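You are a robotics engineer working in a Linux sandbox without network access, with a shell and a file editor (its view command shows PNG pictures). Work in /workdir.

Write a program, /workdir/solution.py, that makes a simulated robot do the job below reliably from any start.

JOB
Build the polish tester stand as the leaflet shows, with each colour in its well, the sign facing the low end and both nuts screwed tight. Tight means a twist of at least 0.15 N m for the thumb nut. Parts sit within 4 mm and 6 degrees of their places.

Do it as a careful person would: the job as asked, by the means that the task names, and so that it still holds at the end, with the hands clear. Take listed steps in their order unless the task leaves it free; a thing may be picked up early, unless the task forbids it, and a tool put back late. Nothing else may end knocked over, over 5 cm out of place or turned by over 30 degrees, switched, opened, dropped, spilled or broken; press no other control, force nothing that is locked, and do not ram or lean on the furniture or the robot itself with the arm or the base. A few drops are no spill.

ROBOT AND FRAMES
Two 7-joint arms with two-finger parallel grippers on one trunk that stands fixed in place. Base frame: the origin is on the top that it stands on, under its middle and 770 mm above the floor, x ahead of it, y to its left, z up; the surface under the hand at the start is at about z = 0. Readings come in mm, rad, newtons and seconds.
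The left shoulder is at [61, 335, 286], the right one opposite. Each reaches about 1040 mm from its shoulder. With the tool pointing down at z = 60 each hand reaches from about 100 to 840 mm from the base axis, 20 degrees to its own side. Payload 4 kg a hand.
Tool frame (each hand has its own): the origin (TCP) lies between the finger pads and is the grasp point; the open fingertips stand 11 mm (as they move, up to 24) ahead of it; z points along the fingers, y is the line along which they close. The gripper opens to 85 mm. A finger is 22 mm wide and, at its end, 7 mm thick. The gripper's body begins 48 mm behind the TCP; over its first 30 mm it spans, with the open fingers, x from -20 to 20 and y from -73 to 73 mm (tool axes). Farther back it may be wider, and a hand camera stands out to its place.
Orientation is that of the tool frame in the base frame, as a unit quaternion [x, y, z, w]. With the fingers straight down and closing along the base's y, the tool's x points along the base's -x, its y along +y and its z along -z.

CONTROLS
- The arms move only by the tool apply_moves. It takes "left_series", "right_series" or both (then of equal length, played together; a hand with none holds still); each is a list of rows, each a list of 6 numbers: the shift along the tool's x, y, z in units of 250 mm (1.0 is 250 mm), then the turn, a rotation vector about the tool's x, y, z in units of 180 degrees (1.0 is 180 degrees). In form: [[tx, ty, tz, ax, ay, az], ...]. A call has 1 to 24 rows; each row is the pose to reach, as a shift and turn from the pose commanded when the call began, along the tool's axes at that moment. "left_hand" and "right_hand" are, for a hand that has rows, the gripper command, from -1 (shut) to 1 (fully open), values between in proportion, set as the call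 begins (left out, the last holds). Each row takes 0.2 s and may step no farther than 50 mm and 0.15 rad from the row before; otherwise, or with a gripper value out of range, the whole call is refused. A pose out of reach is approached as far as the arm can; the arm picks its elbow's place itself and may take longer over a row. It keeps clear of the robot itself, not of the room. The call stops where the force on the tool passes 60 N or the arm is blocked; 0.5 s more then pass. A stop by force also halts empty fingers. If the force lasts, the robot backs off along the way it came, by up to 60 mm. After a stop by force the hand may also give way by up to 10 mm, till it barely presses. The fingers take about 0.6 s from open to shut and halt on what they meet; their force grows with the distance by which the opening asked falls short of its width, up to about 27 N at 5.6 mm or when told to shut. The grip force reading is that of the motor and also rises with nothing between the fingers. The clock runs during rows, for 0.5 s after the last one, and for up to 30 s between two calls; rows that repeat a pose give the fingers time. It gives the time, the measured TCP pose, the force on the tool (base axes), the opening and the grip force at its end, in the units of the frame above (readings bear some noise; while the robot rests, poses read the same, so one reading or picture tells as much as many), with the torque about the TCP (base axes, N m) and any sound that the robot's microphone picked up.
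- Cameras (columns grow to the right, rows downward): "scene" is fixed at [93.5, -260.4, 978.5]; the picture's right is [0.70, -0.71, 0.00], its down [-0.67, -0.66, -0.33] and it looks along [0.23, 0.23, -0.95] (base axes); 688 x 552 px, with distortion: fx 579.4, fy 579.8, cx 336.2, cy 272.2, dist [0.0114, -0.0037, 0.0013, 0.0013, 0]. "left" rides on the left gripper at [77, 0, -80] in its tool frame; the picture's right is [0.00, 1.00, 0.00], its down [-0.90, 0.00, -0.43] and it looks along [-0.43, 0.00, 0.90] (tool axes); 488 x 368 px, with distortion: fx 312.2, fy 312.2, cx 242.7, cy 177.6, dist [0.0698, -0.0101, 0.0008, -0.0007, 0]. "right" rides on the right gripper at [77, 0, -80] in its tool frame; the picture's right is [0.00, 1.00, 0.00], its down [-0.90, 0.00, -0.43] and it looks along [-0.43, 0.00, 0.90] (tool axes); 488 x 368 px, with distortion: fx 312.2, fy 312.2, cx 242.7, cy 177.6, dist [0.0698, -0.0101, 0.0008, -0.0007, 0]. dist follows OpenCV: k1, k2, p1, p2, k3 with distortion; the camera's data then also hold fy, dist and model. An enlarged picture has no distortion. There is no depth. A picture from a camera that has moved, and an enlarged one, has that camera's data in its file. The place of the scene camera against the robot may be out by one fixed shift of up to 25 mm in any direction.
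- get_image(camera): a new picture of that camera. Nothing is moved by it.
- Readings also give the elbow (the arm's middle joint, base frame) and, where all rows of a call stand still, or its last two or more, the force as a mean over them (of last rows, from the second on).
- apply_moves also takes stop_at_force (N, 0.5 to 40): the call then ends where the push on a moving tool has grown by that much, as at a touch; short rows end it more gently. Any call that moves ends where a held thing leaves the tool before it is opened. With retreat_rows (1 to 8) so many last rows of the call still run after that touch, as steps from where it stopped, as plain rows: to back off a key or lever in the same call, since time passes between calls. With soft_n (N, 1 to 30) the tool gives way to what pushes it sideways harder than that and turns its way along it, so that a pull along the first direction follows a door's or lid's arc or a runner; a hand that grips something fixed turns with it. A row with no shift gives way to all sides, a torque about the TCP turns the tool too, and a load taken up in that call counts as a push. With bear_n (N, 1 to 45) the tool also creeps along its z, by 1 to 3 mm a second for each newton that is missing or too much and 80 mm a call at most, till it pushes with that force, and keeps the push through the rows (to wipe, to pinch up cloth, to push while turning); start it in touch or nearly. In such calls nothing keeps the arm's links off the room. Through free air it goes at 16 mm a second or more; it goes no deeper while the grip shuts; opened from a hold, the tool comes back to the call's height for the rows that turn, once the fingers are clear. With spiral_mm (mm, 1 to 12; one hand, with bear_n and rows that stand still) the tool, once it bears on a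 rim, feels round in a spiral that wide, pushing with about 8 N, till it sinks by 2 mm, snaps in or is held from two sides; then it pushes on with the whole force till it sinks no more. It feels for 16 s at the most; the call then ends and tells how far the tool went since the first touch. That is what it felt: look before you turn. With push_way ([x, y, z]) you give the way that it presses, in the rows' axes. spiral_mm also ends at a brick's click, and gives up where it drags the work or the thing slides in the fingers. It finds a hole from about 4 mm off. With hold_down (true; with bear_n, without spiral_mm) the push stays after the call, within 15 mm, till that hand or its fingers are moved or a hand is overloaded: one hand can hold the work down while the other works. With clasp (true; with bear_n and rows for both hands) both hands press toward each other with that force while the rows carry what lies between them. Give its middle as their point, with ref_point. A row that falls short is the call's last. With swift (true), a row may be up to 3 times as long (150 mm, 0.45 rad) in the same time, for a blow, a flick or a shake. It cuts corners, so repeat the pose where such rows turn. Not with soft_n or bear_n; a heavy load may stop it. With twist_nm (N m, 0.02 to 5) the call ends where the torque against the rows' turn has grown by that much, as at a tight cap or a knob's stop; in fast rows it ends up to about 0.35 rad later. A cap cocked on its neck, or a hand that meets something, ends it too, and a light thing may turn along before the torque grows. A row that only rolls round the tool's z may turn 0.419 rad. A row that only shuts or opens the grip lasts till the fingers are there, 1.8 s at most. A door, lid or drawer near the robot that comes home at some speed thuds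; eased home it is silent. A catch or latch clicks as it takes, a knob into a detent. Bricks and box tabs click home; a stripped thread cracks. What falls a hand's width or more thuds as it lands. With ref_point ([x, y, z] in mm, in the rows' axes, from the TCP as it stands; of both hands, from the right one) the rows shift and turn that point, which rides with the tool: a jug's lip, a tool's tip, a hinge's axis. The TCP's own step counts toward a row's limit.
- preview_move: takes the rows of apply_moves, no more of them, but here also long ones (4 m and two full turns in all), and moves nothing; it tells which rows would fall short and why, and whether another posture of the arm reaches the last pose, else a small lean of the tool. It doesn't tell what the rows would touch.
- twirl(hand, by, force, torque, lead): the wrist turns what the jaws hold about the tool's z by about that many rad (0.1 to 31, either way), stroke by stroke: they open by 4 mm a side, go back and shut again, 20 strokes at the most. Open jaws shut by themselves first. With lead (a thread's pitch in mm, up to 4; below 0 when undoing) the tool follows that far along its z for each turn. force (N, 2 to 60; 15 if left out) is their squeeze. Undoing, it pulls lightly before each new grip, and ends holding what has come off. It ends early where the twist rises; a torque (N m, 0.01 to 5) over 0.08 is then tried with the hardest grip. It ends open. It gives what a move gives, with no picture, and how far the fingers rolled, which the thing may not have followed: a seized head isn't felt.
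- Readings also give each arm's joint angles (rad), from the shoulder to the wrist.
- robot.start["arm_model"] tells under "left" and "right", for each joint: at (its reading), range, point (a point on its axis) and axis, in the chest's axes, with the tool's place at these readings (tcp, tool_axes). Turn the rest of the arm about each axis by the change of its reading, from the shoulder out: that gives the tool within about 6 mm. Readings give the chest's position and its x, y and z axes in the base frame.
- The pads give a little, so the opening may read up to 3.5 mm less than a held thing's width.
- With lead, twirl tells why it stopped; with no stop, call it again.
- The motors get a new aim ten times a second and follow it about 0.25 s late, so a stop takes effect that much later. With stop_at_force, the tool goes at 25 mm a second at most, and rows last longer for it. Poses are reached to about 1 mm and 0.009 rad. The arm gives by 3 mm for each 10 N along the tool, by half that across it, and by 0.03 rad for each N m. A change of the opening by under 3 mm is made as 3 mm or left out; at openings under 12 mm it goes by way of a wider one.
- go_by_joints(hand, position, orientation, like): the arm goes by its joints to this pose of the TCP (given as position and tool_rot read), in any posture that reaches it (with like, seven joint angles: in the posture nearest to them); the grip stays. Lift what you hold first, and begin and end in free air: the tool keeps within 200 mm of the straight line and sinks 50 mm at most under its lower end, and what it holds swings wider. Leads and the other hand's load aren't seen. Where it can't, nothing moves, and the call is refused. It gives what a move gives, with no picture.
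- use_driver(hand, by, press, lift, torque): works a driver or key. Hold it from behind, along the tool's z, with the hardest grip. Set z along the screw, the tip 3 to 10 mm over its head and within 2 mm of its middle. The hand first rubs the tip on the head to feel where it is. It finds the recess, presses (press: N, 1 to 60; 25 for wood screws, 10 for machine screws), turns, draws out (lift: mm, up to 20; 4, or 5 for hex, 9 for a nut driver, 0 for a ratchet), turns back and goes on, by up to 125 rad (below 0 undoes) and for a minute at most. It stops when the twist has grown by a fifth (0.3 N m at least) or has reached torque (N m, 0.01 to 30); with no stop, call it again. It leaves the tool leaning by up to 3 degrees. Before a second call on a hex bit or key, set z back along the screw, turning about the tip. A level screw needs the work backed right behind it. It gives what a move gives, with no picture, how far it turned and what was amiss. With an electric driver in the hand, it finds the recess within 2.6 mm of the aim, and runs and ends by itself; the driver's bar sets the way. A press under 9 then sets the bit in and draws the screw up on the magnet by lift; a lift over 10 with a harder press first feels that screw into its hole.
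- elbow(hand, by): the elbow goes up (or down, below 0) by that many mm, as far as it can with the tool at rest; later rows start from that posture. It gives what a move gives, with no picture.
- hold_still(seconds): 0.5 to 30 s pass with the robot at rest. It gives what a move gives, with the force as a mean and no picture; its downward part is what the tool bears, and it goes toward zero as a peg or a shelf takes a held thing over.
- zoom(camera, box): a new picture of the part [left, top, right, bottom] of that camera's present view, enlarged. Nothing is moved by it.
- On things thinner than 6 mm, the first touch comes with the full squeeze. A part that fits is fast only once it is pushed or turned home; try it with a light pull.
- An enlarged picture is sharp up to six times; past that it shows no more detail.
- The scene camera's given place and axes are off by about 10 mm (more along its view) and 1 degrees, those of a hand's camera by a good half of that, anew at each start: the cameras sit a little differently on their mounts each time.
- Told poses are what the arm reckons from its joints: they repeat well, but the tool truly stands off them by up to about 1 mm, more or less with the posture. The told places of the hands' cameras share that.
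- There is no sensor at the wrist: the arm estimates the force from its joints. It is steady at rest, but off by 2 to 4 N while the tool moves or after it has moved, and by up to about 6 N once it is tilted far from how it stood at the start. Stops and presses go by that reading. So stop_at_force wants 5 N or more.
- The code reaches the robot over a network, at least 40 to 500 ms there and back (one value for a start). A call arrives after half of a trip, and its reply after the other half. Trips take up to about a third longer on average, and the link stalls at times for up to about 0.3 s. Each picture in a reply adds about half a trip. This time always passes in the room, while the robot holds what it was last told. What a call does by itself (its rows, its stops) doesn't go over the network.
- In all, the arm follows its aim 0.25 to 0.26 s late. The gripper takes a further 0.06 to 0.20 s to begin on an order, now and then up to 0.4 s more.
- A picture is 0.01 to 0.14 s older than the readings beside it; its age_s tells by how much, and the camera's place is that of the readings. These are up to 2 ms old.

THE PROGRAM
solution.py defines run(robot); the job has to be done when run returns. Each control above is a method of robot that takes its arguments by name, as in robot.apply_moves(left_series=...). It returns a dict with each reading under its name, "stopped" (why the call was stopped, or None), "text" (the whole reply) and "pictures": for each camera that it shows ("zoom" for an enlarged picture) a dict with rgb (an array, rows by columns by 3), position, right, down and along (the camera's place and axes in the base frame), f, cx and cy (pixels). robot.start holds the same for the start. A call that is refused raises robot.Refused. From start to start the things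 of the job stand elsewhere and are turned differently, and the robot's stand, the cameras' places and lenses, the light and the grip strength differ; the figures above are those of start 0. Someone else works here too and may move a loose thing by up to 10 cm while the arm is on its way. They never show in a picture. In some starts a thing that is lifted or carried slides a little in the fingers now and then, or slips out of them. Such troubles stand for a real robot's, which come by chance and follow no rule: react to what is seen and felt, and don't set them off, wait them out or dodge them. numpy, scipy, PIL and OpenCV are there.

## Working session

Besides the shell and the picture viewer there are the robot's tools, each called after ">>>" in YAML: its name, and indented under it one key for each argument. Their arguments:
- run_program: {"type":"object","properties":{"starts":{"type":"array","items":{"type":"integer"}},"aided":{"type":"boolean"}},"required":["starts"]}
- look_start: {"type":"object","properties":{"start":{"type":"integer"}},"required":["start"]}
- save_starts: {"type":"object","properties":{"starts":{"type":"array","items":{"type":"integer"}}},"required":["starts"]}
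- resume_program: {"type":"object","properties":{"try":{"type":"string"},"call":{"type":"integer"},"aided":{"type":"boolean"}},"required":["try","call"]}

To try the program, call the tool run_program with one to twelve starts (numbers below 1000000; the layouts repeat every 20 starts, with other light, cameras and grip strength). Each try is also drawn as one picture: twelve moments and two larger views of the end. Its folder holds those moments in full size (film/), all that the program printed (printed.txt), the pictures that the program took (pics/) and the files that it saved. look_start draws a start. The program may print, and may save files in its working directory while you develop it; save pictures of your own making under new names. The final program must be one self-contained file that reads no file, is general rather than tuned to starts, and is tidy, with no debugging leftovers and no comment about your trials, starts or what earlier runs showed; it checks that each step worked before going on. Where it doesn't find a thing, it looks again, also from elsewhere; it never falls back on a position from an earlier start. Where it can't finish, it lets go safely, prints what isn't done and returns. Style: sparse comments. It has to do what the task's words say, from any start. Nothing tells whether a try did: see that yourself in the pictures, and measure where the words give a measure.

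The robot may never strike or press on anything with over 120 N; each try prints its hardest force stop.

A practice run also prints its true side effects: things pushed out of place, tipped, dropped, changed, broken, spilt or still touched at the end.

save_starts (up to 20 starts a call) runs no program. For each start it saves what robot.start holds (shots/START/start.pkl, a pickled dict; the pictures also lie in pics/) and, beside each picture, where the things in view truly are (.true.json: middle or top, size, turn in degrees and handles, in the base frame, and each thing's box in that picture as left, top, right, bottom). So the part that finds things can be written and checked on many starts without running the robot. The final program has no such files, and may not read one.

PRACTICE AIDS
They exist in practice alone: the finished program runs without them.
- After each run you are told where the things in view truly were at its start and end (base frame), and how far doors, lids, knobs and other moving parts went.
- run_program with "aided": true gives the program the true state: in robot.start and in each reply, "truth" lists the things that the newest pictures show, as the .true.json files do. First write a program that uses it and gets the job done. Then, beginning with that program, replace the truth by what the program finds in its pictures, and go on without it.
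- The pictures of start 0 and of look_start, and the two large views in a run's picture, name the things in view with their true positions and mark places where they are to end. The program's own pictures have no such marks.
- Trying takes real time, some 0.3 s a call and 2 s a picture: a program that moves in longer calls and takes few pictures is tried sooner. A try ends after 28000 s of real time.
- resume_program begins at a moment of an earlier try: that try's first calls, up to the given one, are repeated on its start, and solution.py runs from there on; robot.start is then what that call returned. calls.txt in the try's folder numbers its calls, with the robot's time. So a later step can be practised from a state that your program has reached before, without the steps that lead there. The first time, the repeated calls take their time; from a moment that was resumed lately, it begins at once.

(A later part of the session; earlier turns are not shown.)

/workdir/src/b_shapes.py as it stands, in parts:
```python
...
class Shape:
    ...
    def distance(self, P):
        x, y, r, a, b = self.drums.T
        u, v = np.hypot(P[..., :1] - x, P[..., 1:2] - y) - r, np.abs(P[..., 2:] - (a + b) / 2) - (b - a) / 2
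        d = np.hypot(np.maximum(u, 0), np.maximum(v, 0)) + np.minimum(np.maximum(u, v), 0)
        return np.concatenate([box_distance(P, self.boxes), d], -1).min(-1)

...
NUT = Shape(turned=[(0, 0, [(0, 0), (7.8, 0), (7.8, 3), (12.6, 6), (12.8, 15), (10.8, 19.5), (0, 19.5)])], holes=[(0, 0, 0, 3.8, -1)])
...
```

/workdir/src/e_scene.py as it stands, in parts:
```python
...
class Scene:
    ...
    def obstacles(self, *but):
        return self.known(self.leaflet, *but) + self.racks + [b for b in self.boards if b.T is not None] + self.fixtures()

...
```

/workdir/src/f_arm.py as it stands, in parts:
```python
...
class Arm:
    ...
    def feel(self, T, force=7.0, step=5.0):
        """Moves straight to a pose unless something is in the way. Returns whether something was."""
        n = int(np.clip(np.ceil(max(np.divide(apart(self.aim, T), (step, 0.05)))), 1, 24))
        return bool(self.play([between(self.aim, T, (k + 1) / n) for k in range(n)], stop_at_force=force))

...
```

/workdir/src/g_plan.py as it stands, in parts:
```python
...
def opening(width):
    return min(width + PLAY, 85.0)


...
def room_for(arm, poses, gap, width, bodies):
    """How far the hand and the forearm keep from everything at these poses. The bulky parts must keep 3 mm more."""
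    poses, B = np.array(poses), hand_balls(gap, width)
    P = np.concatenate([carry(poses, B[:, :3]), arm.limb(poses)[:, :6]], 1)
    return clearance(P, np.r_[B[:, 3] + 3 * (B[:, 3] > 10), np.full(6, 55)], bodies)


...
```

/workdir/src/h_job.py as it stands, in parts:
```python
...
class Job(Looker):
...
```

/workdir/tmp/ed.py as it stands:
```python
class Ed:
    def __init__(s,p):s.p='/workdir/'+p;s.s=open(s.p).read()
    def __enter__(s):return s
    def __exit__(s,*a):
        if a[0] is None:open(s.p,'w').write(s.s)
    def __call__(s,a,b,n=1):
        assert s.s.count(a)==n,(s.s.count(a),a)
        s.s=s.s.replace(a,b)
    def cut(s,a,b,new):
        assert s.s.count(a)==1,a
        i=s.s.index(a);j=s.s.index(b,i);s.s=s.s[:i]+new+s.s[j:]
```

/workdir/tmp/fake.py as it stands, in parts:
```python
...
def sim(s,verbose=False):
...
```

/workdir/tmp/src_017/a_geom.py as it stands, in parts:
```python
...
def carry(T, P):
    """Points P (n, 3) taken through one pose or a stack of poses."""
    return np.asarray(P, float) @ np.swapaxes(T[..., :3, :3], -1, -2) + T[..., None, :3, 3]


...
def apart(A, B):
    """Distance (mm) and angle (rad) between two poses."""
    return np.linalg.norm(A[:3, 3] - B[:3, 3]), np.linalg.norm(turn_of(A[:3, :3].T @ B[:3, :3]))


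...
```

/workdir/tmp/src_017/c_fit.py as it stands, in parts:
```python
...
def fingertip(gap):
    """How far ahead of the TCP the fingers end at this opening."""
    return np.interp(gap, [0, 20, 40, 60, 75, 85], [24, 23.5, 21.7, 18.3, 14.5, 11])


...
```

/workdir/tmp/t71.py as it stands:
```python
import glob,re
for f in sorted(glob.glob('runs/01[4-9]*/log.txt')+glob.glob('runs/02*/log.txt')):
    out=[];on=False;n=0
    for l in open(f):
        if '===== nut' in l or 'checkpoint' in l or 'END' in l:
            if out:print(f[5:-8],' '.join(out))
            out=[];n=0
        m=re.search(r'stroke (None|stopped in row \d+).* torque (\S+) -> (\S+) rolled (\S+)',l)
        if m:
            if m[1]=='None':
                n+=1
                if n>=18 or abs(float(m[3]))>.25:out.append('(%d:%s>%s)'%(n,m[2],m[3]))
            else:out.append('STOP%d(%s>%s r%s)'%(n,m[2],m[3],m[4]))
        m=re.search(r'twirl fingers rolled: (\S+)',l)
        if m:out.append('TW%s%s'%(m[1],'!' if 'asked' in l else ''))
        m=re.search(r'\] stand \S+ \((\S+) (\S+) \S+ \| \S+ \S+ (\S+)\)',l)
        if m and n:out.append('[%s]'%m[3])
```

```bash
cd /workdir && cat > tmp/t72.py <<'E'
exec(open('tmp/fake.py').read().split("if __name__")[0])
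o=Job.choose
def ch(j,p,f):
    l=o(j,p,f)
    if p.shape is NUT:
        G=l.G;d=fingertip(l.width)-np.linalg.norm(G[:3,3]-(0,0,11))
        pad=np.array([(x - 10.5, l.width / 2 - 0.7, fingertip(l.width) - z - 0.5) for x in range(22) for z in range(36)])
        print('nut',l.arm.hand,'depth %.1f'%d,'contact',np.sum(NUT.distance(carry(G,pad))<0),'up %.1f->%.1f'%(l.start[2,2],l.end[2,2]),np.degrees(np.arccos(np.clip(-np.array([(l.start@l.G)[2,2],(l.end@l.G)[2,2]]),-1,1))).round(),'%.1f'%l.price,'room %.1f %.1f'%tuple(room_for(l.arm,[T@G],opening(l.width),l.width,j.scene.obstacles(p)) for T in (l.start,l.end)))
    return l
Job.choose=ch
for s in (0,13,17):sim(s)
E
OMP_NUM_THREADS=1 python3 tmp/t72.py; grep -n "def fingertip" -A6 src/*.py; cat src/c_fit.py
```

```text
nut left depth 4.0 contact 64 up 1.0->1.0 [0. 0.] 0.7 room 7.0 12.6
nut left depth 4.0 contact 64 up 1.0->1.0 [0. 0.] 0.5 room 7.0 12.6
nut left depth 1.0 contact 51 up -1.0->0.0 [45. 45.] 12.4 room 1.5 5.8
nut left depth 1.0 contact 51 up -1.0->0.0 [45. 45.] 12.4 room 1.5 5.8
nut left depth 4.0 contact 65 up 0.0->1.0 [45. 45.] 6.0 room 3.6 1.8
nut left depth 4.0 contact 65 up 0.0->1.0 [45. 45.] 6.0 room 3.6 1.8
nut left depth 4.0 contact 64 up 1.0->1.0 [0. 0.] 0.4 room 7.0 12.6
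nut left depth 4.0 contact 64 up 1.0->1.0 [0. 0.] 0.4 room 7.0 12.6
0 t=600 cpu=25 parks=22 z134 | z127 | blue:l w18 0/0* 1.6s | blue:l w18 30/60 0.1s | nut:l w25 45/45* 1.9s | nut:l w25 45/45* 1.3s {'nut hit': -3}
nut left depth 4.0 contact 64 up 1.0->1.0 [0. 0.] 0.4 room 7.0 12.6
nut left depth 4.0 contact 64 up 1.0->1.0 [0. 0.] 0.4 room 7.0 12.6
nut right depth 1.0 contact 51 up -1.0->0.0 [45. 45.] 12.8 room 1.5 5.8
nut right depth 1.0 contact 51 up -1.0->0.0 [45. 45.] 12.6 room 1.5 5.8
nut left depth 4.0 contact 65 up 0.0->1.0 [45. 45.] 6.1 room 3.6 1.8
nut left depth 4.0 contact 65 up 0.0->1.0 [45. 45.] 6.1 room 3.6 1.8
nut left depth 4.0 contact 64 up 1.0->1.0 [0. 0.] 0.5 room 7.0 12.6
nut left depth 4.0 contact 64 up 1.0->1.0 [0. 0.] 0.5 room 7.0 12.6
13 t=546 cpu=18 parks=13 z134 | z127 | nut:r w25 45/45* 1.5s | nut:l w25 45/45* 1.2s {'nut hit': -3}
nut left depth 4.0 contact 64 up 1.0->1.0 [0. 0.] 0.4 room 7.0 12.6
nut left depth 4.0 contact 64 up 1.0->1.0 [0. 0.] 0.4 room 7.0 12.6
nut left depth 1.0 contact 51 up -1.0->0.0 [45. 45.] 13.0 room 1.5 5.8
nut left depth 1.0 contact 51 up -1.0->0.0 [45. 45.] 13.0 room 1.5 5.8
nut left depth 1.0 contact 43 up 0.0->1.0 [30. 60.] 6.5 room 7.7 2.3
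nut left depth 1.0 contact 43 up 0.0->1.0 [30. 60.] 6.5 room 7.7 2.3
nut left depth 4.0 contact 64 up 1.0->1.0 [0. 0.] 0.5 room 7.0 12.6
nut left depth 4.0 contact 64 up 1.0->1.0 [0. 0.] 0.5 room 7.0 12.6
17 t=596 cpu=19 parks=15 z134 | z141 | oran:l w18 0/0* 1.6s | oran:l w18 45/45 0.1s | nut:l w25 45/45* 1.3s | nut:l w25 30/60* 0.6s {'nut hit': -3}
src/c_fit.py:5:def fingertip(gap):
src/c_fit.py-6-    """How far ahead of the TCP the fingers end at this opening."""
src/c_fit.py-7-    return np.interp(gap, [0, 20, 40, 60, 75, 85], [24, 23.5, 21.7, 18.3, 14.5, 11])
src/c_fit.py-8-
src/c_fit.py-9-
src/c_fit.py-10-def camera_pose(picture):
src/c_fit.py-11-    axes = np.array([picture[k] for k in ("right", "down", "along")]).T


# ---------------------------------------------------------------- pictures and fitting

def fingertip(gap):
    """How far ahead of the TCP the fingers end at this opening."""
    return np.interp(gap, [0, 20, 40, 60, 75, 85], [24, 23.5, 21.7, 18.3, 14.5, 11])


def camera_pose(picture):
    axes = np.array([picture[k] for k in ("right", "down", "along")]).T
    return pose(picture["position"], Rotation.from_matrix(axes).as_matrix())


@lru_cache
def finger_shape(gap):
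    """The fingers and their links at one opening, as they stand in a picture's way."""
    g, z = gap / 2, fingertip(gap)
    one = [box(-11, 11, g + 1.2, g + 7, z - 38, z), box(-8, 8, g + 2, g + 15, z - 45, z - 8), box(-20, 20, g + 0.5, g + 34, z - 70, z - 38)]
    return Shape(one + [np.sort(b * (1, -1, 1), 0) for b in one])


class View:
    """One picture without distortion. T is the camera's pose; blinds are the pieces of the arms that may stand in its way."""

    def __init__(self, picture, mount, blinds):
        self.f, self.centre = picture["f"], np.array([picture["cx"], picture["cy"]])
        self.rgb = np.asarray(picture["rgb"], np.uint8)
        self.size = np.array(self.rgb.shape[1::-1])
        self.told = camera_pose(picture)
        self.T = self.told @ mount
        self.blinds = blinds
        self.smooth = cv2.GaussianBlur(np.sqrt(self.rgb.astype(np.float32) + 8) * 24, (0, 0), 0.8)
        self.odds = None

    def project(self, P):
        Q = (P - self.T[:3, 3]) @ self.T[:3, :3]
        return self.f * Q[..., :2] / np.maximum(Q[..., 2:], 1) + self.centre

    def on_level(self, uv, z):
        D = np.c_[(np.atleast_2d(uv) - self.centre) / self.f, np.ones(len(np.atleast_2d(uv)))] @ self.T[:3, :3].T
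        return self.T[:3, 3] + D * ((z - self.T[2, 3]) / np.minimum(D[:, 2], -1e-3))[:, None]

    def pull(self, P, normal):
        """How fast (px per mm) points move along their normals in the picture as they move in space."""
        Q = (P - self.T[:3, 3]) @ self.T[:3, :3]
        return (self.f / Q[:, 2:] * np.c_[normal, -np.sum(normal * Q[:, :2], 1) / Q[:, 2]]) @ self.T[:3, :3].T

    def pixel(self, p):
        """The size in mm of a pixel at point p."""
        return (p - self.T[:3, 3]) @ self.T[:3, 2] / self.f

    def sees(self, P, bodies, own=None, border=3):
        uv = self.project(P)
        seen = np.all((uv > border) & (uv < self.size - 1 - border), 1)
        eye = self.T[:3, 3]
        for b in [*bodies, *self.blinds]:
            if seen.any():
                rays = unit(P[seen] - eye)
                if np.linalg.norm(np.cross(rays, b.middle - eye), axis=1).min() > b.shape.radius + 3:
                    continue
            back = inv(b.T)
            seen[seen] = ~b.shape.hides(carry(back, P[seen]), place(back, eye), -0.3 if b is own else 1.5 if b in self.blinds else 0.8)
        return seen

    def edges_of(self, body, bodies):
        """The body's visible edge samples: points in its own frame and their outward normals in the picture."""
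        E = body.shape.outline(place(inv(body.T), self.T[:3, 3]))
        R, P = body.T[:3, :3], carry(body.T, E[:, 0])
        out = (E[:, 2] + E[:, 3]) @ R.T
        grounded = (P[:, 2] < 9.5) & (out[:, 2] < -0.5)
        keep = ~grounded & self.sees(P + 0.15 * out, [body] + [b for b in bodies if b is not body], body)
        E, P, out = E[keep], P[keep], out[keep]
        uv = self.project(P)
        along = self.project(P + E[:, 1] @ R.T) - uv
        normal = unit(along[:, ::-1] * (1, -1))
        normal *= np.where(np.sum((self.project(P + out) - uv) * normal, 1) < 0, -1, 1)[:, None]
        keep = np.linalg.norm(along, axis=1) * self.pixel(body.middle) > 0.25
        return E[keep, 0], normal[keep]

    def strength(self, uv, normal, offsets):
        """How sharply the colour changes across each edge sample, at these offsets (px) along its normal."""
        total = 0
        for side in (-1.5, 0, 1.5):
            Q = (uv + side * normal[:, ::-1] * (1, -1))[:, None] + np.asarray(offsets)[:, None] * normal[:, None]
            total = total + sample(self.smooth, Q + 0.7 * normal[:, None]) - sample(self.smooth, Q - 0.7 * normal[:, None])
        return np.linalg.norm(total, axis=-1) / 3

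    def match(self, uv, normal, reach):
        """For each edge sample, the offset (px) of the likeliest edge within reach, and a weight for it."""
        offsets = np.arange(-np.ceil(reach) - 1, np.ceil(reach) + 1.1, 0.5)
        S = self.strength(uv, normal, offsets)
        peak = (S[:, 1:-1] > S[:, :-2]) & (S[:, 1:-1] >= S[:, 2:])
        merit = peak * S[:, 1:-1] / (S[:, 1:-1] + 30) * np.exp(-0.5 * (offsets[1:-1] / (0.7 * reach)) ** 2)
        k, n = merit.argmax(1) + 1, np.arange(len(uv))
        a, b, c = S[n, k - 1], S[n, k], S[n, k + 1]
        found = offsets[k] + 0.25 * (a - c) / np.minimum(a - 2 * b + c, -1e-6)
        return np.where(merit.max(1) > 0, found, 0), (merit.max(1) > 0) * b ** 2 / (b ** 2 + 14 ** 2)


def sample(image, uv):
    flat = np.asarray(uv, np.float32).reshape(-1, 2)
    grid = np.zeros((-(-max(len(flat), 1) // 1024) * 1024, 2), np.float32)
    grid[:len(flat)] = flat
    got = cv2.remap(image, grid.reshape(-1, 1024, 2), None, cv2.INTER_LINEAR, borderMode=cv2.BORDER_REPLICATE)
    return got.reshape(-1, *image.shape[2:])[:len(flat)].reshape(*np.shape(uv)[:-1], *image.shape[2:])


def moved(frame, motion):
    return frame @ pose(motion[:3], turn(motion[3:])) @ inv(frame)


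def motion_rows(frame, P, pull):
    return np.c_[pull @ frame[:3, :3], np.cross(P - frame[:3, 3], pull) @ frame[:3, :3]]


class Freedom:
    """A rigid motion that a fit may give to some bodies or views: shifts (mm) and turns (degrees) in a frame, with their spreads."""

    def __init__(self, things, frame, shift, tilt):
        self.things = list(things)
        self.frames = dict(zip(map(id, self.things), frame if isinstance(frame, list) else [frame] * len(self.things)))
        self.spread = np.r_[np.broadcast_to(shift, 3), rad(np.broadcast_to(tilt, 3))] + 1e-6
        self.moved = np.zeros(6)

    def rows(self, thing, P, pull):
        if id(thing) not in self.frames:
            return np.zeros((len(P), 6))
        return motion_rows(self.frames[id(thing)], P, pull)

    def apply(self, step):
        self.moved += step
        for thing in self.things:
            thing.T = moved(self.frames[id(thing)], step) @ thing.T


def pair_edges(views, bodies, others, reach):
    """Model edge samples paired with picture edges found within reach (mm)."""
    pairs = []
    for view in views:
        for body in bodies:
            X, normal = view.edges_of(body, [*bodies, *others])
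            if len(X):
                uv, pixel = view.project(carry(body.T, X)), view.pixel(body.middle)
                offset, weight = view.match(uv, normal, max(1.5, reach / pixel))
                pairs.append((view, body, X, normal, uv + offset[:, None] * normal, weight, max(0.5, 0.4 * reach / pixel)))
    return pairs


def adjust(pairs, freedoms, rounds=3, trust=1.0):
    """Robust least squares over the freedoms. Returns the covariance of their motions."""
    prior = np.concatenate([f.spread for f in freedoms]) ** -2.0
    H = np.diag(prior)
    for _ in range(rounds):
        H, g = np.diag(prior), -prior * np.concatenate([f.moved for f in freedoms])
        for view, body, X, normal, target, weight, scale in pairs:
            P = carry(body.T, X)
            miss, pull = np.sum((target - view.project(P)) * normal, 1), view.pull(P, normal)
            J = np.hstack([f.rows(body, P, pull) - f.rows(view, P, pull) for f in freedoms])
            w = weight / (1 + (miss / (scale * trust)) ** 2) / (2 * scale) ** 2
            H, g = H + J.T * w @ J, g + J.T @ (w * miss)
        for f, step in zip(freedoms, np.linalg.solve(H, g).reshape(-1, 6)):
            f.apply(step)
    return np.linalg.inv(H)


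def fit(views, bodies, freedoms, others=(), reaches=(3, 1.5, 0.8, 0.5)):
    for reach in reaches:
        covariance = adjust(pair_edges(views, bodies, others, reach), freedoms)
    return covariance


def agreement(views, body, others=(), within=0.5):
    """The share of the body's visible edge samples that lie on a picture edge, and their number. Edges of all directions count alike."""
    shares, counts = [0.0], [1e-9]
    for view, _, X, normal, target, weight, _ in pair_edges(views, [body], others, 1.5 * within):
        hits = weight * (np.abs(np.sum((target - view.project(carry(body.T, X))) * normal, 1)) < max(1.0, within / view.pixel(body.middle)))
        angle = np.arctan2(normal[:, 1], normal[:, 0])
        group = np.rint((angle - np.angle(np.exp(2j * angle).sum()) / 2) / (np.pi / 4)) % 4
        for k in set(group):
            shares.append(hits[group == k].mean())
            counts.append(np.sum(group == k))
    return np.average(shares, weights=np.minimum(counts, 25)), sum(counts)


def likeness(views, body, others=(), within=0.5):
    """The agreement in each picture, averaged by how much of the body shows there."""
    shares, counts = np.array([agreement([view], body, others, within) for view in views]).T
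    return shares @ np.minimum(counts, 40) / (np.minimum(counts, 40).sum() + 5)


def snap(views, bodies, frame, motions, others=()):
    """Tries these small motions (n, 6) of the bodies in a frame and keeps the one that puts most edges on picture edges."""
    score = np.zeros(len(motions), np.float32)
    for view in views:
        for body in bodies:
            X, normal = view.edges_of(body, [*bodies, *others])
            X, normal = X[::1 + len(X) // 200], normal[::1 + len(X) // 200]
            if len(X):
                P = carry(body.T, X)
                slide = motions.astype(np.float32) @ motion_rows(frame, P, view.pull(P, normal)).T.astype(np.float32)
                reach = int(min(np.abs(slide).max(), 90)) + 2
                S = view.strength(view.project(P), normal, np.arange(-reach, reach + 1.0))
                S = cv2.GaussianBlur(S / (S + 25), (0, 1), max(0.5, 0.4 / view.pixel(body.middle)))
                index = np.clip(slide + (reach + 0.5), 0, 2 * reach).astype(np.int32) + np.arange(len(X), dtype=np.int32) * (2 * reach + 1)
                score += S.take(index).sum(1)
    size = np.abs(motions / (np.abs(motions).max(0) + 1e-9)).max(1)
    best = motions[np.argmax(score * (1 - 0.03 * size))]
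    for body in bodies:
        body.T = moved(frame, best) @ body.T


def lattice(x=(0, 1), y=(0, 1), z=(0, 1), roll=(0, 1), pitch=(0, 1), yaw=(0, 1)):
    """All motions within (range, step) of each shift (mm) and turn (degrees)."""
    axes = [np.arange(-int(r / s), int(r / s) + 1) * s for r, s in (x, y, z, roll, pitch, yaw)]
    return np.stack(np.meshgrid(*axes), -1).reshape(-1, 6) * np.r_[1, 1, 1, rad([1, 1, 1])]
```

```bash
cd /workdir && cat > tmp/e1.py <<'E'
exec(open('tmp/ed.py').read())
with Ed('src/h_job.py') as r:
    r("        if arm.feel(tool, 9.0):\n","        if arm.feel(tool, 9.0) and apart(arm.T, tool)[0] > 3:\n")
E
python3 tmp/e1.py && python3 build.py dev steps=99 setbacks=20 minutes=170
```

```text
(no output)
```

>>> run_program:
  starts: [117,100,115,118]

```text
start 117: the program ran to its end; ended at 1462 s after 652 calls; force stops 0; side effects: none; picture: runs/021_start117/film.png
truly, at the start (base frame, mm): tester stand base middle [303.0, 31.0, 14.0], turned 162.0 degrees; stepped side middle [355.0, -280.0, 93.0], turned -90.0 degrees; well tray middle [183.0, 260.0, 16.0], turned -86.0 degrees; stepped side middle [355.0, -335.0, 93.0], turned -90.0 degrees; well tray middle [257.0, 265.0, 16.0], turned -86.0 degrees; notched brace middle [327.0, 271.0, 26.0], turned -86.0 degrees; header sign middle [420.0, 334.0, 36.0], turned -131.0 degrees; red polish tester middle [219.0, -222.0, 44.0], turned -72.0 degrees; orange polish tester middle [126.0, -200.0, 16.0], turned -93.0 degrees; yellow polish tester middle [319.0, -138.0, 44.0], turned -40.0 degrees; green polish tester middle [403.0, -220.0, 44.0], turned -180.0 degrees; blue polish tester middle [250.0, -157.0, 44.0], turned 44.0 degrees; purple polish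 tester middle [288.0, -238.0, 44.0], turned 128.0 degrees; thumb nut middle [220.0, -275.0, 18.0], turned -90.0 degrees; thumb nut middle [211.0, -396.0, 10.0], turned -120.0 degrees; polish board middle [315.0, -240.0, 10.0], turned -90.0 degrees
truly, at the end (base frame, mm): tester stand base middle [304.0, 30.0, 14.0], turned 162.0 degrees; stepped side middle [373.0, 7.0, 99.0], turned 162.0 degrees; well tray middle [301.0, 20.0, 90.0], turned -18.0 degrees; stepped side middle [234.0, 52.0, 99.0], turned 162.0 degrees; well tray middle [317.0, 69.0, 56.0], turned -18.0 degrees; notched brace middle [296.0, 4.0, 64.0], turned -18.0 degrees; header sign middle [286.0, -23.0, 192.0], turned 162.0 degrees; red polish tester middle [360.0, 56.0, 88.0], turned 147.0 degrees; orange polish tester middle [317.0, 69.0, 88.0], turned -168.0 degrees; yellow polish tester middle [275.0, 83.0, 88.0], turned 168.0 degrees; green polish tester middle [343.0, 7.0, 122.0], turned 26.0 degrees; blue polish tester middle [301.0, 18.0, 122.0], turned 42.0 degrees; purple polish tester middle [259.0, 33.0, 122.0], turned -152.0 degrees; thumb nut middle [356.0, -46.0, 182.0], turned -106.0 degrees; thumb nut middle [217.0, -1.0, 182.0], turned -148.0 degrees; polish board middle [315.0, -240.0, 10.0], turned -90.0 degrees
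tray: it doesn't look as expected
sign: it slipped out of the fingers
nut: the left arm stopped: it fell short
nut: it lies otherwise than it seemed

start 100: the program ran to its end; ended at 719 s after 426 calls; force stops 0; side effects: tester purple is still touched; picture: runs/021_start100/film.png
truly, at the start (base frame, mm): tester stand base middle [332.0, 13.0, 14.0], turned -18.0 degrees; stepped side middle [355.0, -280.0, 93.0], turned -90.0 degrees; well tray middle [172.0, 240.0, 16.0], turned 81.0 degrees; stepped side middle [355.0, -335.0, 93.0], turned -90.0 degrees; well tray middle [254.0, 316.0, 16.0], turned 90.0 degrees; notched brace middle [323.0, 262.0, 26.0], turned -93.0 degrees; header sign middle [410.0, 230.0, 36.0], turned 84.0 degrees; red polish tester middle [438.0, -193.0, 44.0], turned 4.0 degrees; orange polish tester middle [311.0, -237.0, 44.0], turned -126.0 degrees; yellow polish tester middle [286.0, -164.0, 44.0], turned 73.0 degrees; green polish tester middle [340.0, -173.0, 44.0], turned -16.0 degrees; blue polish tester middle [126.0, -155.0, 15.0], turned -92.0 degrees; purple polish tester middle [412.0, -137.0, 44.0], turned 107.0 degrees; thumb nut middle [210.0, -218.0, 18.0], turned 171.0 degrees; thumb nut middle [219.0, -399.0, 10.0], turned 108.0 degrees; leaflet middle [649.0, -63.0, 133.0], turned -90.0 degrees
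truly, at the end (base frame, mm): tester stand base middle [332.0, 13.0, 14.0], turned -18.0 degrees; stepped side middle [262.0, 36.0, 99.0], turned -18.0 degrees; well tray middle [319.0, -28.0, 56.0], turned -18.0 degrees; stepped side middle [403.0, -10.0, 99.0], turned -18.0 degrees; well tray middle [336.0, 21.0, 90.0], turned -18.0 degrees; notched brace middle [341.0, 38.0, 64.0], turned -18.0 degrees; header sign middle [410.0, 230.0, 36.0], turned 84.0 degrees; red polish tester middle [277.0, -13.0, 88.0], turned -43.0 degrees; orange polish tester middle [319.0, -29.0, 88.0], turned -114.0 degrees; yellow polish tester middle [362.0, -43.0, 88.0], turned 9.0 degrees; green polish tester middle [293.0, 33.0, 122.0], turned 56.0 degrees; blue polish tester middle [337.0, 20.0, 122.0], turned -33.0 degrees; purple polish tester middle [379.0, 6.0, 148.0], turned 27.0 degrees; thumb nut middle [210.0, -218.0, 18.0], turned 171.0 degrees; thumb nut middle [219.0, -399.0, 10.0], turned 108.0 degrees; leaflet middle [649.0, -63.0, 133.0], turned -90.0 degrees
blue tester: it doesn't go in from this grip
purple tester: it doesn't look as expected between the fingers
purple tester: it doesn't look as expected between the fingers
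purple tester: it doesn't look as expected between the fingers
purple tester: it doesn't look as expected between the fingers
purple tester: it doesn't look as expected between the fingers
purple tester: it doesn't look as expected between the fingers
purple tester: it doesn't look as expected between the fingers
purple tester: it doesn't look as expected between the fingers
purple tester: it doesn't look as expected between the fingers
purple tester: it doesn't look as expected between the fingers
purple tester: it doesn't look as expected between the fingers
purple tester: it doesn't look as expected between the fingers
purple tester: it doesn't look as expected between the fingers
purple tester: it doesn't look as expected between the fingers
purple tester: it doesn't look as expected between the fingers
purple tester: it doesn't look as expected between the fingers
purple tester: it doesn't look as expected between the fingers
purple tester: it doesn't look as expected between the fingers
purple tester: it doesn't look as expected between the fingers
dev stop setbacks

start 115: the program ran to its end; ended at 1313 s after 640 calls; force stops 0; side effects: none; picture: runs/021_start115/film.png
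truly, at the start (base frame, mm): tester stand base middle [283.0, -133.0, 14.0], turned -93.0 degrees; stepped side middle [305.0, -430.0, 93.0], turned -90.0 degrees; well tray middle [153.0, 166.0, 16.0], turned -109.0 degrees; stepped side middle [305.0, -485.0, 93.0], turned -90.0 degrees; well tray middle [223.0, 141.0, 16.0], turned -109.0 degrees; notched brace middle [289.0, 118.0, 26.0], turned -109.0 degrees; header sign middle [347.0, 118.0, 36.0], turned 77.0 degrees; red polish tester middle [366.0, -286.0, 44.0], turned 166.0 degrees; orange polish tester middle [175.0, -360.0, 44.0], turned -90.0 degrees; yellow polish tester middle [242.0, -291.0, 44.0], turned -87.0 degrees; green polish tester middle [351.0, -352.0, 44.0], turned 58.0 degrees; purple polish tester middle [261.0, -383.0, 44.0], turned 134.0 degrees; comb middle [271.0, -874.0, 194.0], turned -90.0 degrees; white drawer unit top drawer middle [230.0, -864.0, 211.0], slid to -0.0 (shut 0.0, open 250.0); leaflet middle [567.0, -220.0, 133.0], turned -94.0 degrees; stand parts board middle [257.0, 129.0, 10.0], turned -109.0 degrees
truly, at the end (base frame, mm): tester stand base middle [283.0, -133.0, 14.0], turned -93.0 degrees; stepped side middle [286.0, -59.0, 99.0], turned -93.0 degrees; well tray middle [291.0, -133.0, 90.0], turned 86.0 degrees; stepped side middle [278.0, -206.0, 99.0], turned -93.0 degrees; well tray middle [240.0, -130.0, 56.0], turned -93.0 degrees; notched brace middle [308.0, -134.0, 64.0], turned -93.0 degrees; header sign middle [337.0, -136.0, 192.0], turned -94.0 degrees; red polish tester middle [242.0, -84.0, 88.0], turned 100.0 degrees; orange polish tester middle [239.0, -130.0, 88.0], turned -109.0 degrees; yellow polish tester middle [237.0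, -175.0, 88.0], turned -90.0 degrees; green polish tester middle [293.0, -88.0, 122.0], turned 36.0 degrees; blue polish tester middle [290.0, -134.0, 122.0], turned -172.0 degrees; purple polish tester middle [287.0, -179.0, 122.0], turned 85.0 degrees; thumb nut middle [333.0, -209.0, 182.0], turned -49.0 degrees; thumb nut middle [341.0, -62.0, 182.0], turned -53.0 degrees; stand parts board middle [258.0, 129.0, 10.0], turned -109.0 degrees
truly, parts that move: white drawer unit top drawer slides from 0 (shut) to 250 (open) mm: -0 at the start, -0 to -0 on the way, -0 at the end; sand satin eyeshadow palette lid turns from 0 (shut) to 115 (open) degrees: -0 at the start, -0 to -0 on the way, -0 at the end; white drawer unit middle drawer slides from 0 (shut) to 250 (open) mm: 0 at the start, 0 to 0 on the way, 0 at the end; cocoa matte eyeshadow palette lid turns from 0 (shut) to 115 (open) degrees: -0 at the start, -0 to -0 on the way, -0 at the end

start 118: the program ran to its end; ended at 1385 s after 611 calls; force stops 0; side effects: none; picture: runs/021_start118/film.png
truly, at the start (base frame, mm): tester stand base middle [382.0, -145.0, 14.0], turned -92.0 degrees; stepped side middle [405.0, -430.0, 93.0], turned -90.0 degrees; well tray middle [247.0, 132.0, 16.0], turned 86.0 degrees; stepped side middle [405.0, -485.0, 93.0], turned -90.0 degrees; well tray middle [332.0, 78.0, 16.0], turned -88.0 degrees; notched brace middle [402.0, 80.0, 26.0], turned -88.0 degrees; header sign middle [453.0, 82.0, 36.0], turned 95.0 degrees; red polish tester middle [358.0, -292.0, 44.0], turned 155.0 degrees; orange polish tester middle [246.0, -367.0, 44.0], turned 109.0 degrees; yellow polish tester middle [442.0, -360.0, 44.0], turned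 -71.0 degrees; green polish tester middle [543.0, -387.0, 15.0], turned -88.0 degrees; blue polish tester middle [310.0, -310.0, 44.0], turned 178.0 degrees; purple polish tester middle [380.0, -391.0, 44.0], turned -112.0 degrees; thumb nut middle [270.0, -425.0, 18.0], turned -90.0 degrees; thumb nut middle [270.0, -485.0, 18.0], turned -90.0 degrees; leaflet middle [699.0, -219.0, 133.0], turned -96.0 degrees
truly, at the end (base frame, mm): tester stand base middle [381.0, -145.0, 14.0], turned -91.0 degrees; stepped side middle [382.0, -71.0, 99.0], turned -91.0 degrees; well tray middle [337.0, -144.0, 56.0], turned 89.0 degrees; stepped side middle [378.0, -219.0, 99.0], turned -92.0 degrees; well tray middle [389.0, -146.0, 90.0], turned 89.0 degrees; notched brace middle [406.0, -146.0, 64.0], turned -91.0 degrees; header sign middle [434.0, -148.0, 192.0], turned -91.0 degrees; red polish tester middle [337.0, -99.0, 88.0], turned 108.0 degrees; orange polish tester middle [336.0, -145.0, 88.0], turned 19.0 degrees; yellow polish tester middle [335.0, -189.0, 88.0], turned -133.0 degrees; green polish tester middle [390.0, -102.0, 122.0], turned 89.0 degrees; blue polish tester middle [388.0, -145.0, 122.0], turned -78.0 degrees; purple polish tester middle [387.0, -191.0, 122.0], turned 97.0 degrees; thumb nut middle [433.0, -221.0, 182.0], turned -169.0 degrees; thumb nut middle [437.0, -73.0, 182.0], turned -46.0 degrees; stand parts board middle [367.0, 79.0, 10.0], turned -88.0 degrees
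```

```bash
cd /workdir; for d in $(ls -d runs/* | tail -4); do echo == $d; grep -E "SETBACK|DROP|rediscover|VERIFY|END|reach|left the|forget|heard" $d/log.txt | cut -c1-230; done; python3 tmp/t71.py | tail -8
```

```text
== runs/021_start100
[271 500s] SETBACK <run_path>.Setback: it doesn't go in from this grip
[317 579s] SETBACK <run_path>.Setback: it doesn't look as expected between the fingers
[324 588s] SETBACK <run_path>.Setback: it doesn't look as expected between the fingers
[330 595s] SETBACK <run_path>.Setback: it doesn't look as expected between the fingers
[336 602s] SETBACK <run_path>.Setback: it doesn't look as expected between the fingers
[342 610s] SETBACK <run_path>.Setback: it doesn't look as expected between the fingers
[348 617s] SETBACK <run_path>.Setback: it doesn't look as expected between the fingers
[354 624s] SETBACK <run_path>.Setback: it doesn't look as expected between the fingers
[360 632s] SETBACK <run_path>.Setback: it doesn't look as expected between the fingers
[366 640s] SETBACK <run_path>.Setback: it doesn't look as expected between the fingers
[372 648s] SETBACK <run_path>.Setback: it doesn't look as expected between the fingers
[378 656s] SETBACK <run_path>.Setback: it doesn't look as expected between the fingers
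[384 663s] SETBACK <run_path>.Setback: it doesn't look as expected between the fingers
[390 671s] SETBACK <run_path>.Setback: it doesn't look as expected between the fingers
[396 679s] SETBACK <run_path>.Setback: it doesn't look as expected between the fingers
[402 687s] SETBACK <run_path>.Setback: it doesn't look as expected between the fingers
[408 695s] SETBACK <run_path>.Setback: it doesn't look as expected between the fingers
[414 702s] SETBACK <run_path>.Setback: it doesn't look as expected between the fingers
[420 710s] SETBACK <run_path>.Setback: it doesn't look as expected between the fingers
[426 718s] SETBACK <run_path>.Setback: it doesn't look as expected between the fingers
[426 718s] END real 1153 s
== runs/021_start115
[640 1313s] END real 2085 s
== runs/021_start117
[109 237s] forget tray
[109 237s] SETBACK <run_path>.Setback: it doesn't look as expected
[340 711s] apply_moves stopped in row 3 (left hand): the held thing left the tool; the commanded pose is now the measured one
[340 711s] forget sign
[341 712s] SETBACK <run_path>.Slip: it slipped out of the fingers
[350 728s] rediscover sign (array([420.7, 333.9,  34.5]), '(420.9 333.8 6.5 | -0.4 -0.3 49.5)') 23 s
[487 1056s] apply_moves left hand out of reach, approached as far as the arm can: row 1 (row 1: the arm would meet the other arm; short by 8.0 mm and 0.0 rad)
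[488 1058s] SETBACK <run_path>.Setback: the left arm stopped: it fell short
[497 1090s] SETBACK <run_path>.Setback: it lies otherwise than it seemed
[652 1462s] END real 2232 s
== runs/021_start118
[611 1385s] END real 2118 s
020_start113 (1:-0.20>-0.27) STOP3(-0.30>-0.16 r1.21) TW0.803 [-0.2] STOP9(-0.35>-0.22 r1.40) TW0.803 [-0.0] STOP17(-0.08>-0.32 r1.48) TW0.436! [-0.1]
020_start113 (4:0.28>0.36) (5:0.28>0.40) (6:0.30>0.37) [-0.5] (9:0.28>0.34) STOP12(0.12>0.29 r0.68) TW0.803 (13:0.16>0.26) [-0.0] (14:0.23>0.30) (15:0.16>0.33) (16:0.12>0.27) (18:0.30>0.32) STOP18(0.22>0.10 r1.86) TW0.017! [-0.1]
021_start115 STOP5(-0.11>-0.05 r1.21) TW0.803 [0.0] [-0.0] STOP14(-0.16>0.08 r0.39) TW0.803 (18:0.07>0.12) STOP18(-0.04>-0.03 r0.11) TW0.175! [-0.1]
021_start115 (1:0.26>0.28) STOP3(0.12>0.16 r1.08) TW0.803 [-0.2] (7:0.33>0.28) [-0.0] (18:0.21>0.09) (19:0.24>0.30) STOP19(0.19>0.05 r0.10) TW0.035! [0.3]
021_start117 [0.3] [-0.0] (18:0.04>-0.11) (19:0.00>-0.04) (20:0.03>-0.04) STOP20(0.06>-0.13 r0.61) TW0.175! [-0.1]
021_start117 [0.1] [0.1] (18:-0.01>0.02) (19:0.04>0.04) (20:0.02>0.23) STOP20(-0.08>-0.20 r0.39) TW0.017! [0.8]
021_start118 [0.1] [0.0] (18:0.05>0.01) (19:0.10>0.16) (20:0.09>0.05) STOP20(0.03>-0.10 r0.45) TW0.035! [-0.5]
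021_start118 [0.4] [-0.4] (18:0.03>0.08) (19:0.05>0.14) STOP19(0.06>-0.10 r1.86) TW0.017! [0.6]
```

```bash
cd /workdir; awk -F'[][ ]' '$2>=258 && $2<=332' runs/021_start100/log.txt | cut -c1-230; cat tmp/rp.py; python3 tmp/rp.py runs/021_start100 303 306 310 312 313 316 317 323 324
```

```text
[259 478s] plan blue tester left w18 (13.1 0.0 71.1 | -0.0 -135.0 -0.0) tilts [36. 45.] True 2.84
[261 483s] study 0.55 (-0.4 -0.1 -0.3 | -1.0 -0.6 -0.0) [519.9 251.7  13. ] 0.14
[263 486s] feel False to go 0.7 F [-0.3  0.5  0.8]  q3 0.03
[264 487s] grip 0 -> 17.6
[267 494s] stand 0.80 (0.6 -0.2 1.0 | 0.1 -0.1 -0.2) s[-0.1  0.2] s[0. 0.] t[-0.  -0.1] t[-0.1 -0.2]
[269 496s] stand 0.72 (0.1 0.6 -0.3 | 0.1 -0.0 -0.1) s[-0.2 -0. ] s[0. 0.] t[-0.1  0.3] t[-0.  -0.3]
[270 496s] line_up True 0.72 [-1.7  0.2  1. ] ['0.00', '0.49', '0.66', '0.00']
[270 496s] load 0.54 (6.7 0.2 0.3 | 0.1 -7.6 0.0)
[270 496s]    part vs seat (5.5 0.5 47.8 | 0.3 -7.3 -0.0)
[271 500s] SETBACK <run_path>.Setback: it doesn't go in from this grip
[276 506s] load 0.65 (6.9 -0.2 -1.0 | -0.2 -7.9 -0.0)
[278 512s] feel True to go 3.3 F [-1.3  0.6  2. ]  q3 -0.52
[279 514s] grip 32 -> 32.3
[281 515s] plan blue tester left w18 (0.0 0.0 69.5 | 180.0 -0.0 0.0) tilts [0. 0.] True 0.27
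[283 519s] plan blue tester left w18 (0.0 0.0 69.5 | 180.0 -0.0 0.0) tilts [0. 0.] True 0.28
[286 529s] study 0.68 (0.2 -0.6 -0.7 | 0.1 0.3 -0.0) [ 280.6 -151.7   43.1] 1.00
[288 532s] feel False to go 0.6 F [-0.1  0.5  0.8]  q3 0.37
[289 533s] grip 0 -> 17.2
[292 538s] stand 0.76 (-0.2 -0.4 -0.5 | -0.0 0.1 0.2) s[0.  0.2] s[-0.2  0.1] t[0.3 0.1] t[ 0.3 -0.3]
[294 541s] stand 0.76 (-0.0 -0.5 0.6 | -0.1 -0.0 -0.0) s[0. 0.] s[-0. -0.] t[0.1 0.7] t[ 0.  -0.3]
[295 541s] line_up True 0.70 [-1.2  0.7  0.9] ['0.00', '0.58', '0.72', '0.00']
[295 541s] load 0.56 (-1.2 0.5 1.3 | 0.2 1.4 -0.0)
[295 541s]    part vs seat (-1.2 0.1 48.6 | 0.1 1.5 0.0)
[296 545s] feel False to go 0.5 F [0.  0.4 1.3] (0.3 0.2 15.6 | 0.1 -0.1 0.0) q3 0.30
[297 548s] feel True to go 3.1 F [-0.1 -0.3  0.9] (0.1 0.3 0.1 | 0.1 -0.1 0.0) q3 0.30
[298 548s] stand 0.74 (0.2 -0.1 -0.3 | 0.1 0.0 0.0) s[0.1 0.1] s[-0. -0.] t[0.2 0.7] t[-0.1 -0.1]
[299 548s] line_up True 0.73 [-1.   0.5  1.7] ['0.00', '0.55', '0.75', '0.00']
[299 548s] load 0.71 (-1.9 0.7 0.9 | 0.4 1.7 -0.0)
[299 548s]    part vs seat (-0.7 -0.4 -0.5 | 0.1 0.2 0.0)
[300 551s] grip 32 -> 32.3
[302 552s] stand 0.74 (0.0 0.3 0.1 | 0.1 -0.0 0.1) s[0.1 0.1] s[0. 0.] t[0.1 0.9] t[-0.  0.]
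[303 552s] line_up True 0.70 [-1.4  0.5  1.5] ['0.00', '0.55', '0.73', '0.00']
[303 552s] refit blue tester 0.59 (-0.3 -0.4 -0.3 | 0.1 1.6 -0.0) ['0.64', '0.62'] ['0.46', '0.69']
[303 552s] checkpoint 10
[303 552s] ===== purple tester
[303 552s] plan purple tester left w18 (0.0 0.0 69.5 | 0.0 180.0 0.0) tilts [0. 0.] True 0.26
[305 558s] plan purple tester left w18 (0.0 0.0 69.5 | 0.0 180.0 0.0) tilts [0. 0.] True 0.26
[306 563s] park right [ 205.  -229.9  277.2] None
[308 565s] study 0.71 (0.0 0.2 0.1 | 0.2 -0.1 0.0) [ 412.2 -137.7   43.8] 1.00
[310 569s] feel False to go 0.5 F [ 2.  -0.6  1. ]  q3 0.01
[311 570s] grip 0 -> 17.6
[314 576s] stand 0.72 (-0.6 -0.3 -0.0 | -0.1 0.1 0.1) s[-0.   0.2] s[-0.2  0.2] t[-0.   0.5] t[-0.2 -0.1]
[316 579s] stand 0.69 (0.3 0.4 -0.1 | -0.0 -0.1 0.1) s[-0.  0.] s[-0.1  0.4] t[-0.1  0.2] t[-0.1 -0. ]
[317 579s] line_up True 0.66 [ 0.5 -0.8 -0.9] ['0.00', '0.63', '0.51', '0.09']
[317 579s] load 0.00 (-0.0 0.0 -0.0 | 0.0 0.0 0.0)
[317 579s] SETBACK <run_path>.Setback: it doesn't look as expected between the fingers
[321 585s] stand 0.72 (-0.3 -0.2 -0.1 | 0.0 0.0 -0.1) s[-0.1  0.2] s[-0.2  0.3] t[-0.1  0.5] t[-0.2 -0.2]
[323 588s] stand 0.69 (-0.1 0.4 -0.2 | -0.0 -0.0 0.1) s[-0. -0.] s[-0.1  0.5] t[-0.1  0.3] t[-0.1 -0. ]
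[324 588s] line_up True 0.67 [ 0.6 -1.1 -0.5] ['0.00', '0.85', '0.39', '0.01']
[324 588s] load 0.00 (-0.0 0.0 -0.0 | 0.0 -0.0 -0.0)
[324 588s] SETBACK <run_path>.Setback: it doesn't look as expected between the fingers
[327 592s] stand 0.72 (0.3 -0.3 0.3 | 0.0 0.0 -0.1) s[-0.1  0.2] s[-0.2  0.4] t[-0.   0.5] t[-0.2 -0.1]
[329 595s] stand 0.71 (-0.2 0.1 -0.2 | -0.0 -0.0 0.1) s[ 0. -0.] s[-0.1  0.5] t[-0.1  0.2] t[-0.1 -0. ]
[330 595s] line_up True 0.66 [ 0.5 -1.  -0.6] ['0.00', '0.87', '0.41', '0.05']
[330 595s] load 0.00 (-0.0 0.0 -0.0 | 0.0 -0.0 -0.0)
[330 595s] SETBACK <run_path>.Setback: it doesn't look as expected between the fingers
# rp.py DIR a b : pictures between calls with truth of a name
import sys,pickle,cv2,numpy as np
def items(f):
    f=open(f,'rb')
    while True:
        try:yield pickle.load(f)
        except EOFError:return
it=items(sys.argv[1]+'/rec.pkl');next(it);W=[int(a) for a in sys.argv[2:]];ims=[]
for n,name,k,r in it:
    if n in W and name=='zoom':
        im=cv2.imdecode(r['pictures']['zoom']['rgb'],1)[...,::-1].copy();cv2.putText(im,str(n),(5,18),0,.6,(0,0,255),2);ims.append(cv2.resize(im,(488,368)))
while len(ims)%3:ims.append(ims[0]*0)
cv2.imwrite('/workdir/tmp/a.png',np.vstack([np.hstack(ims[k:k+3]) for k in range(0,len(ims),3)]))
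```

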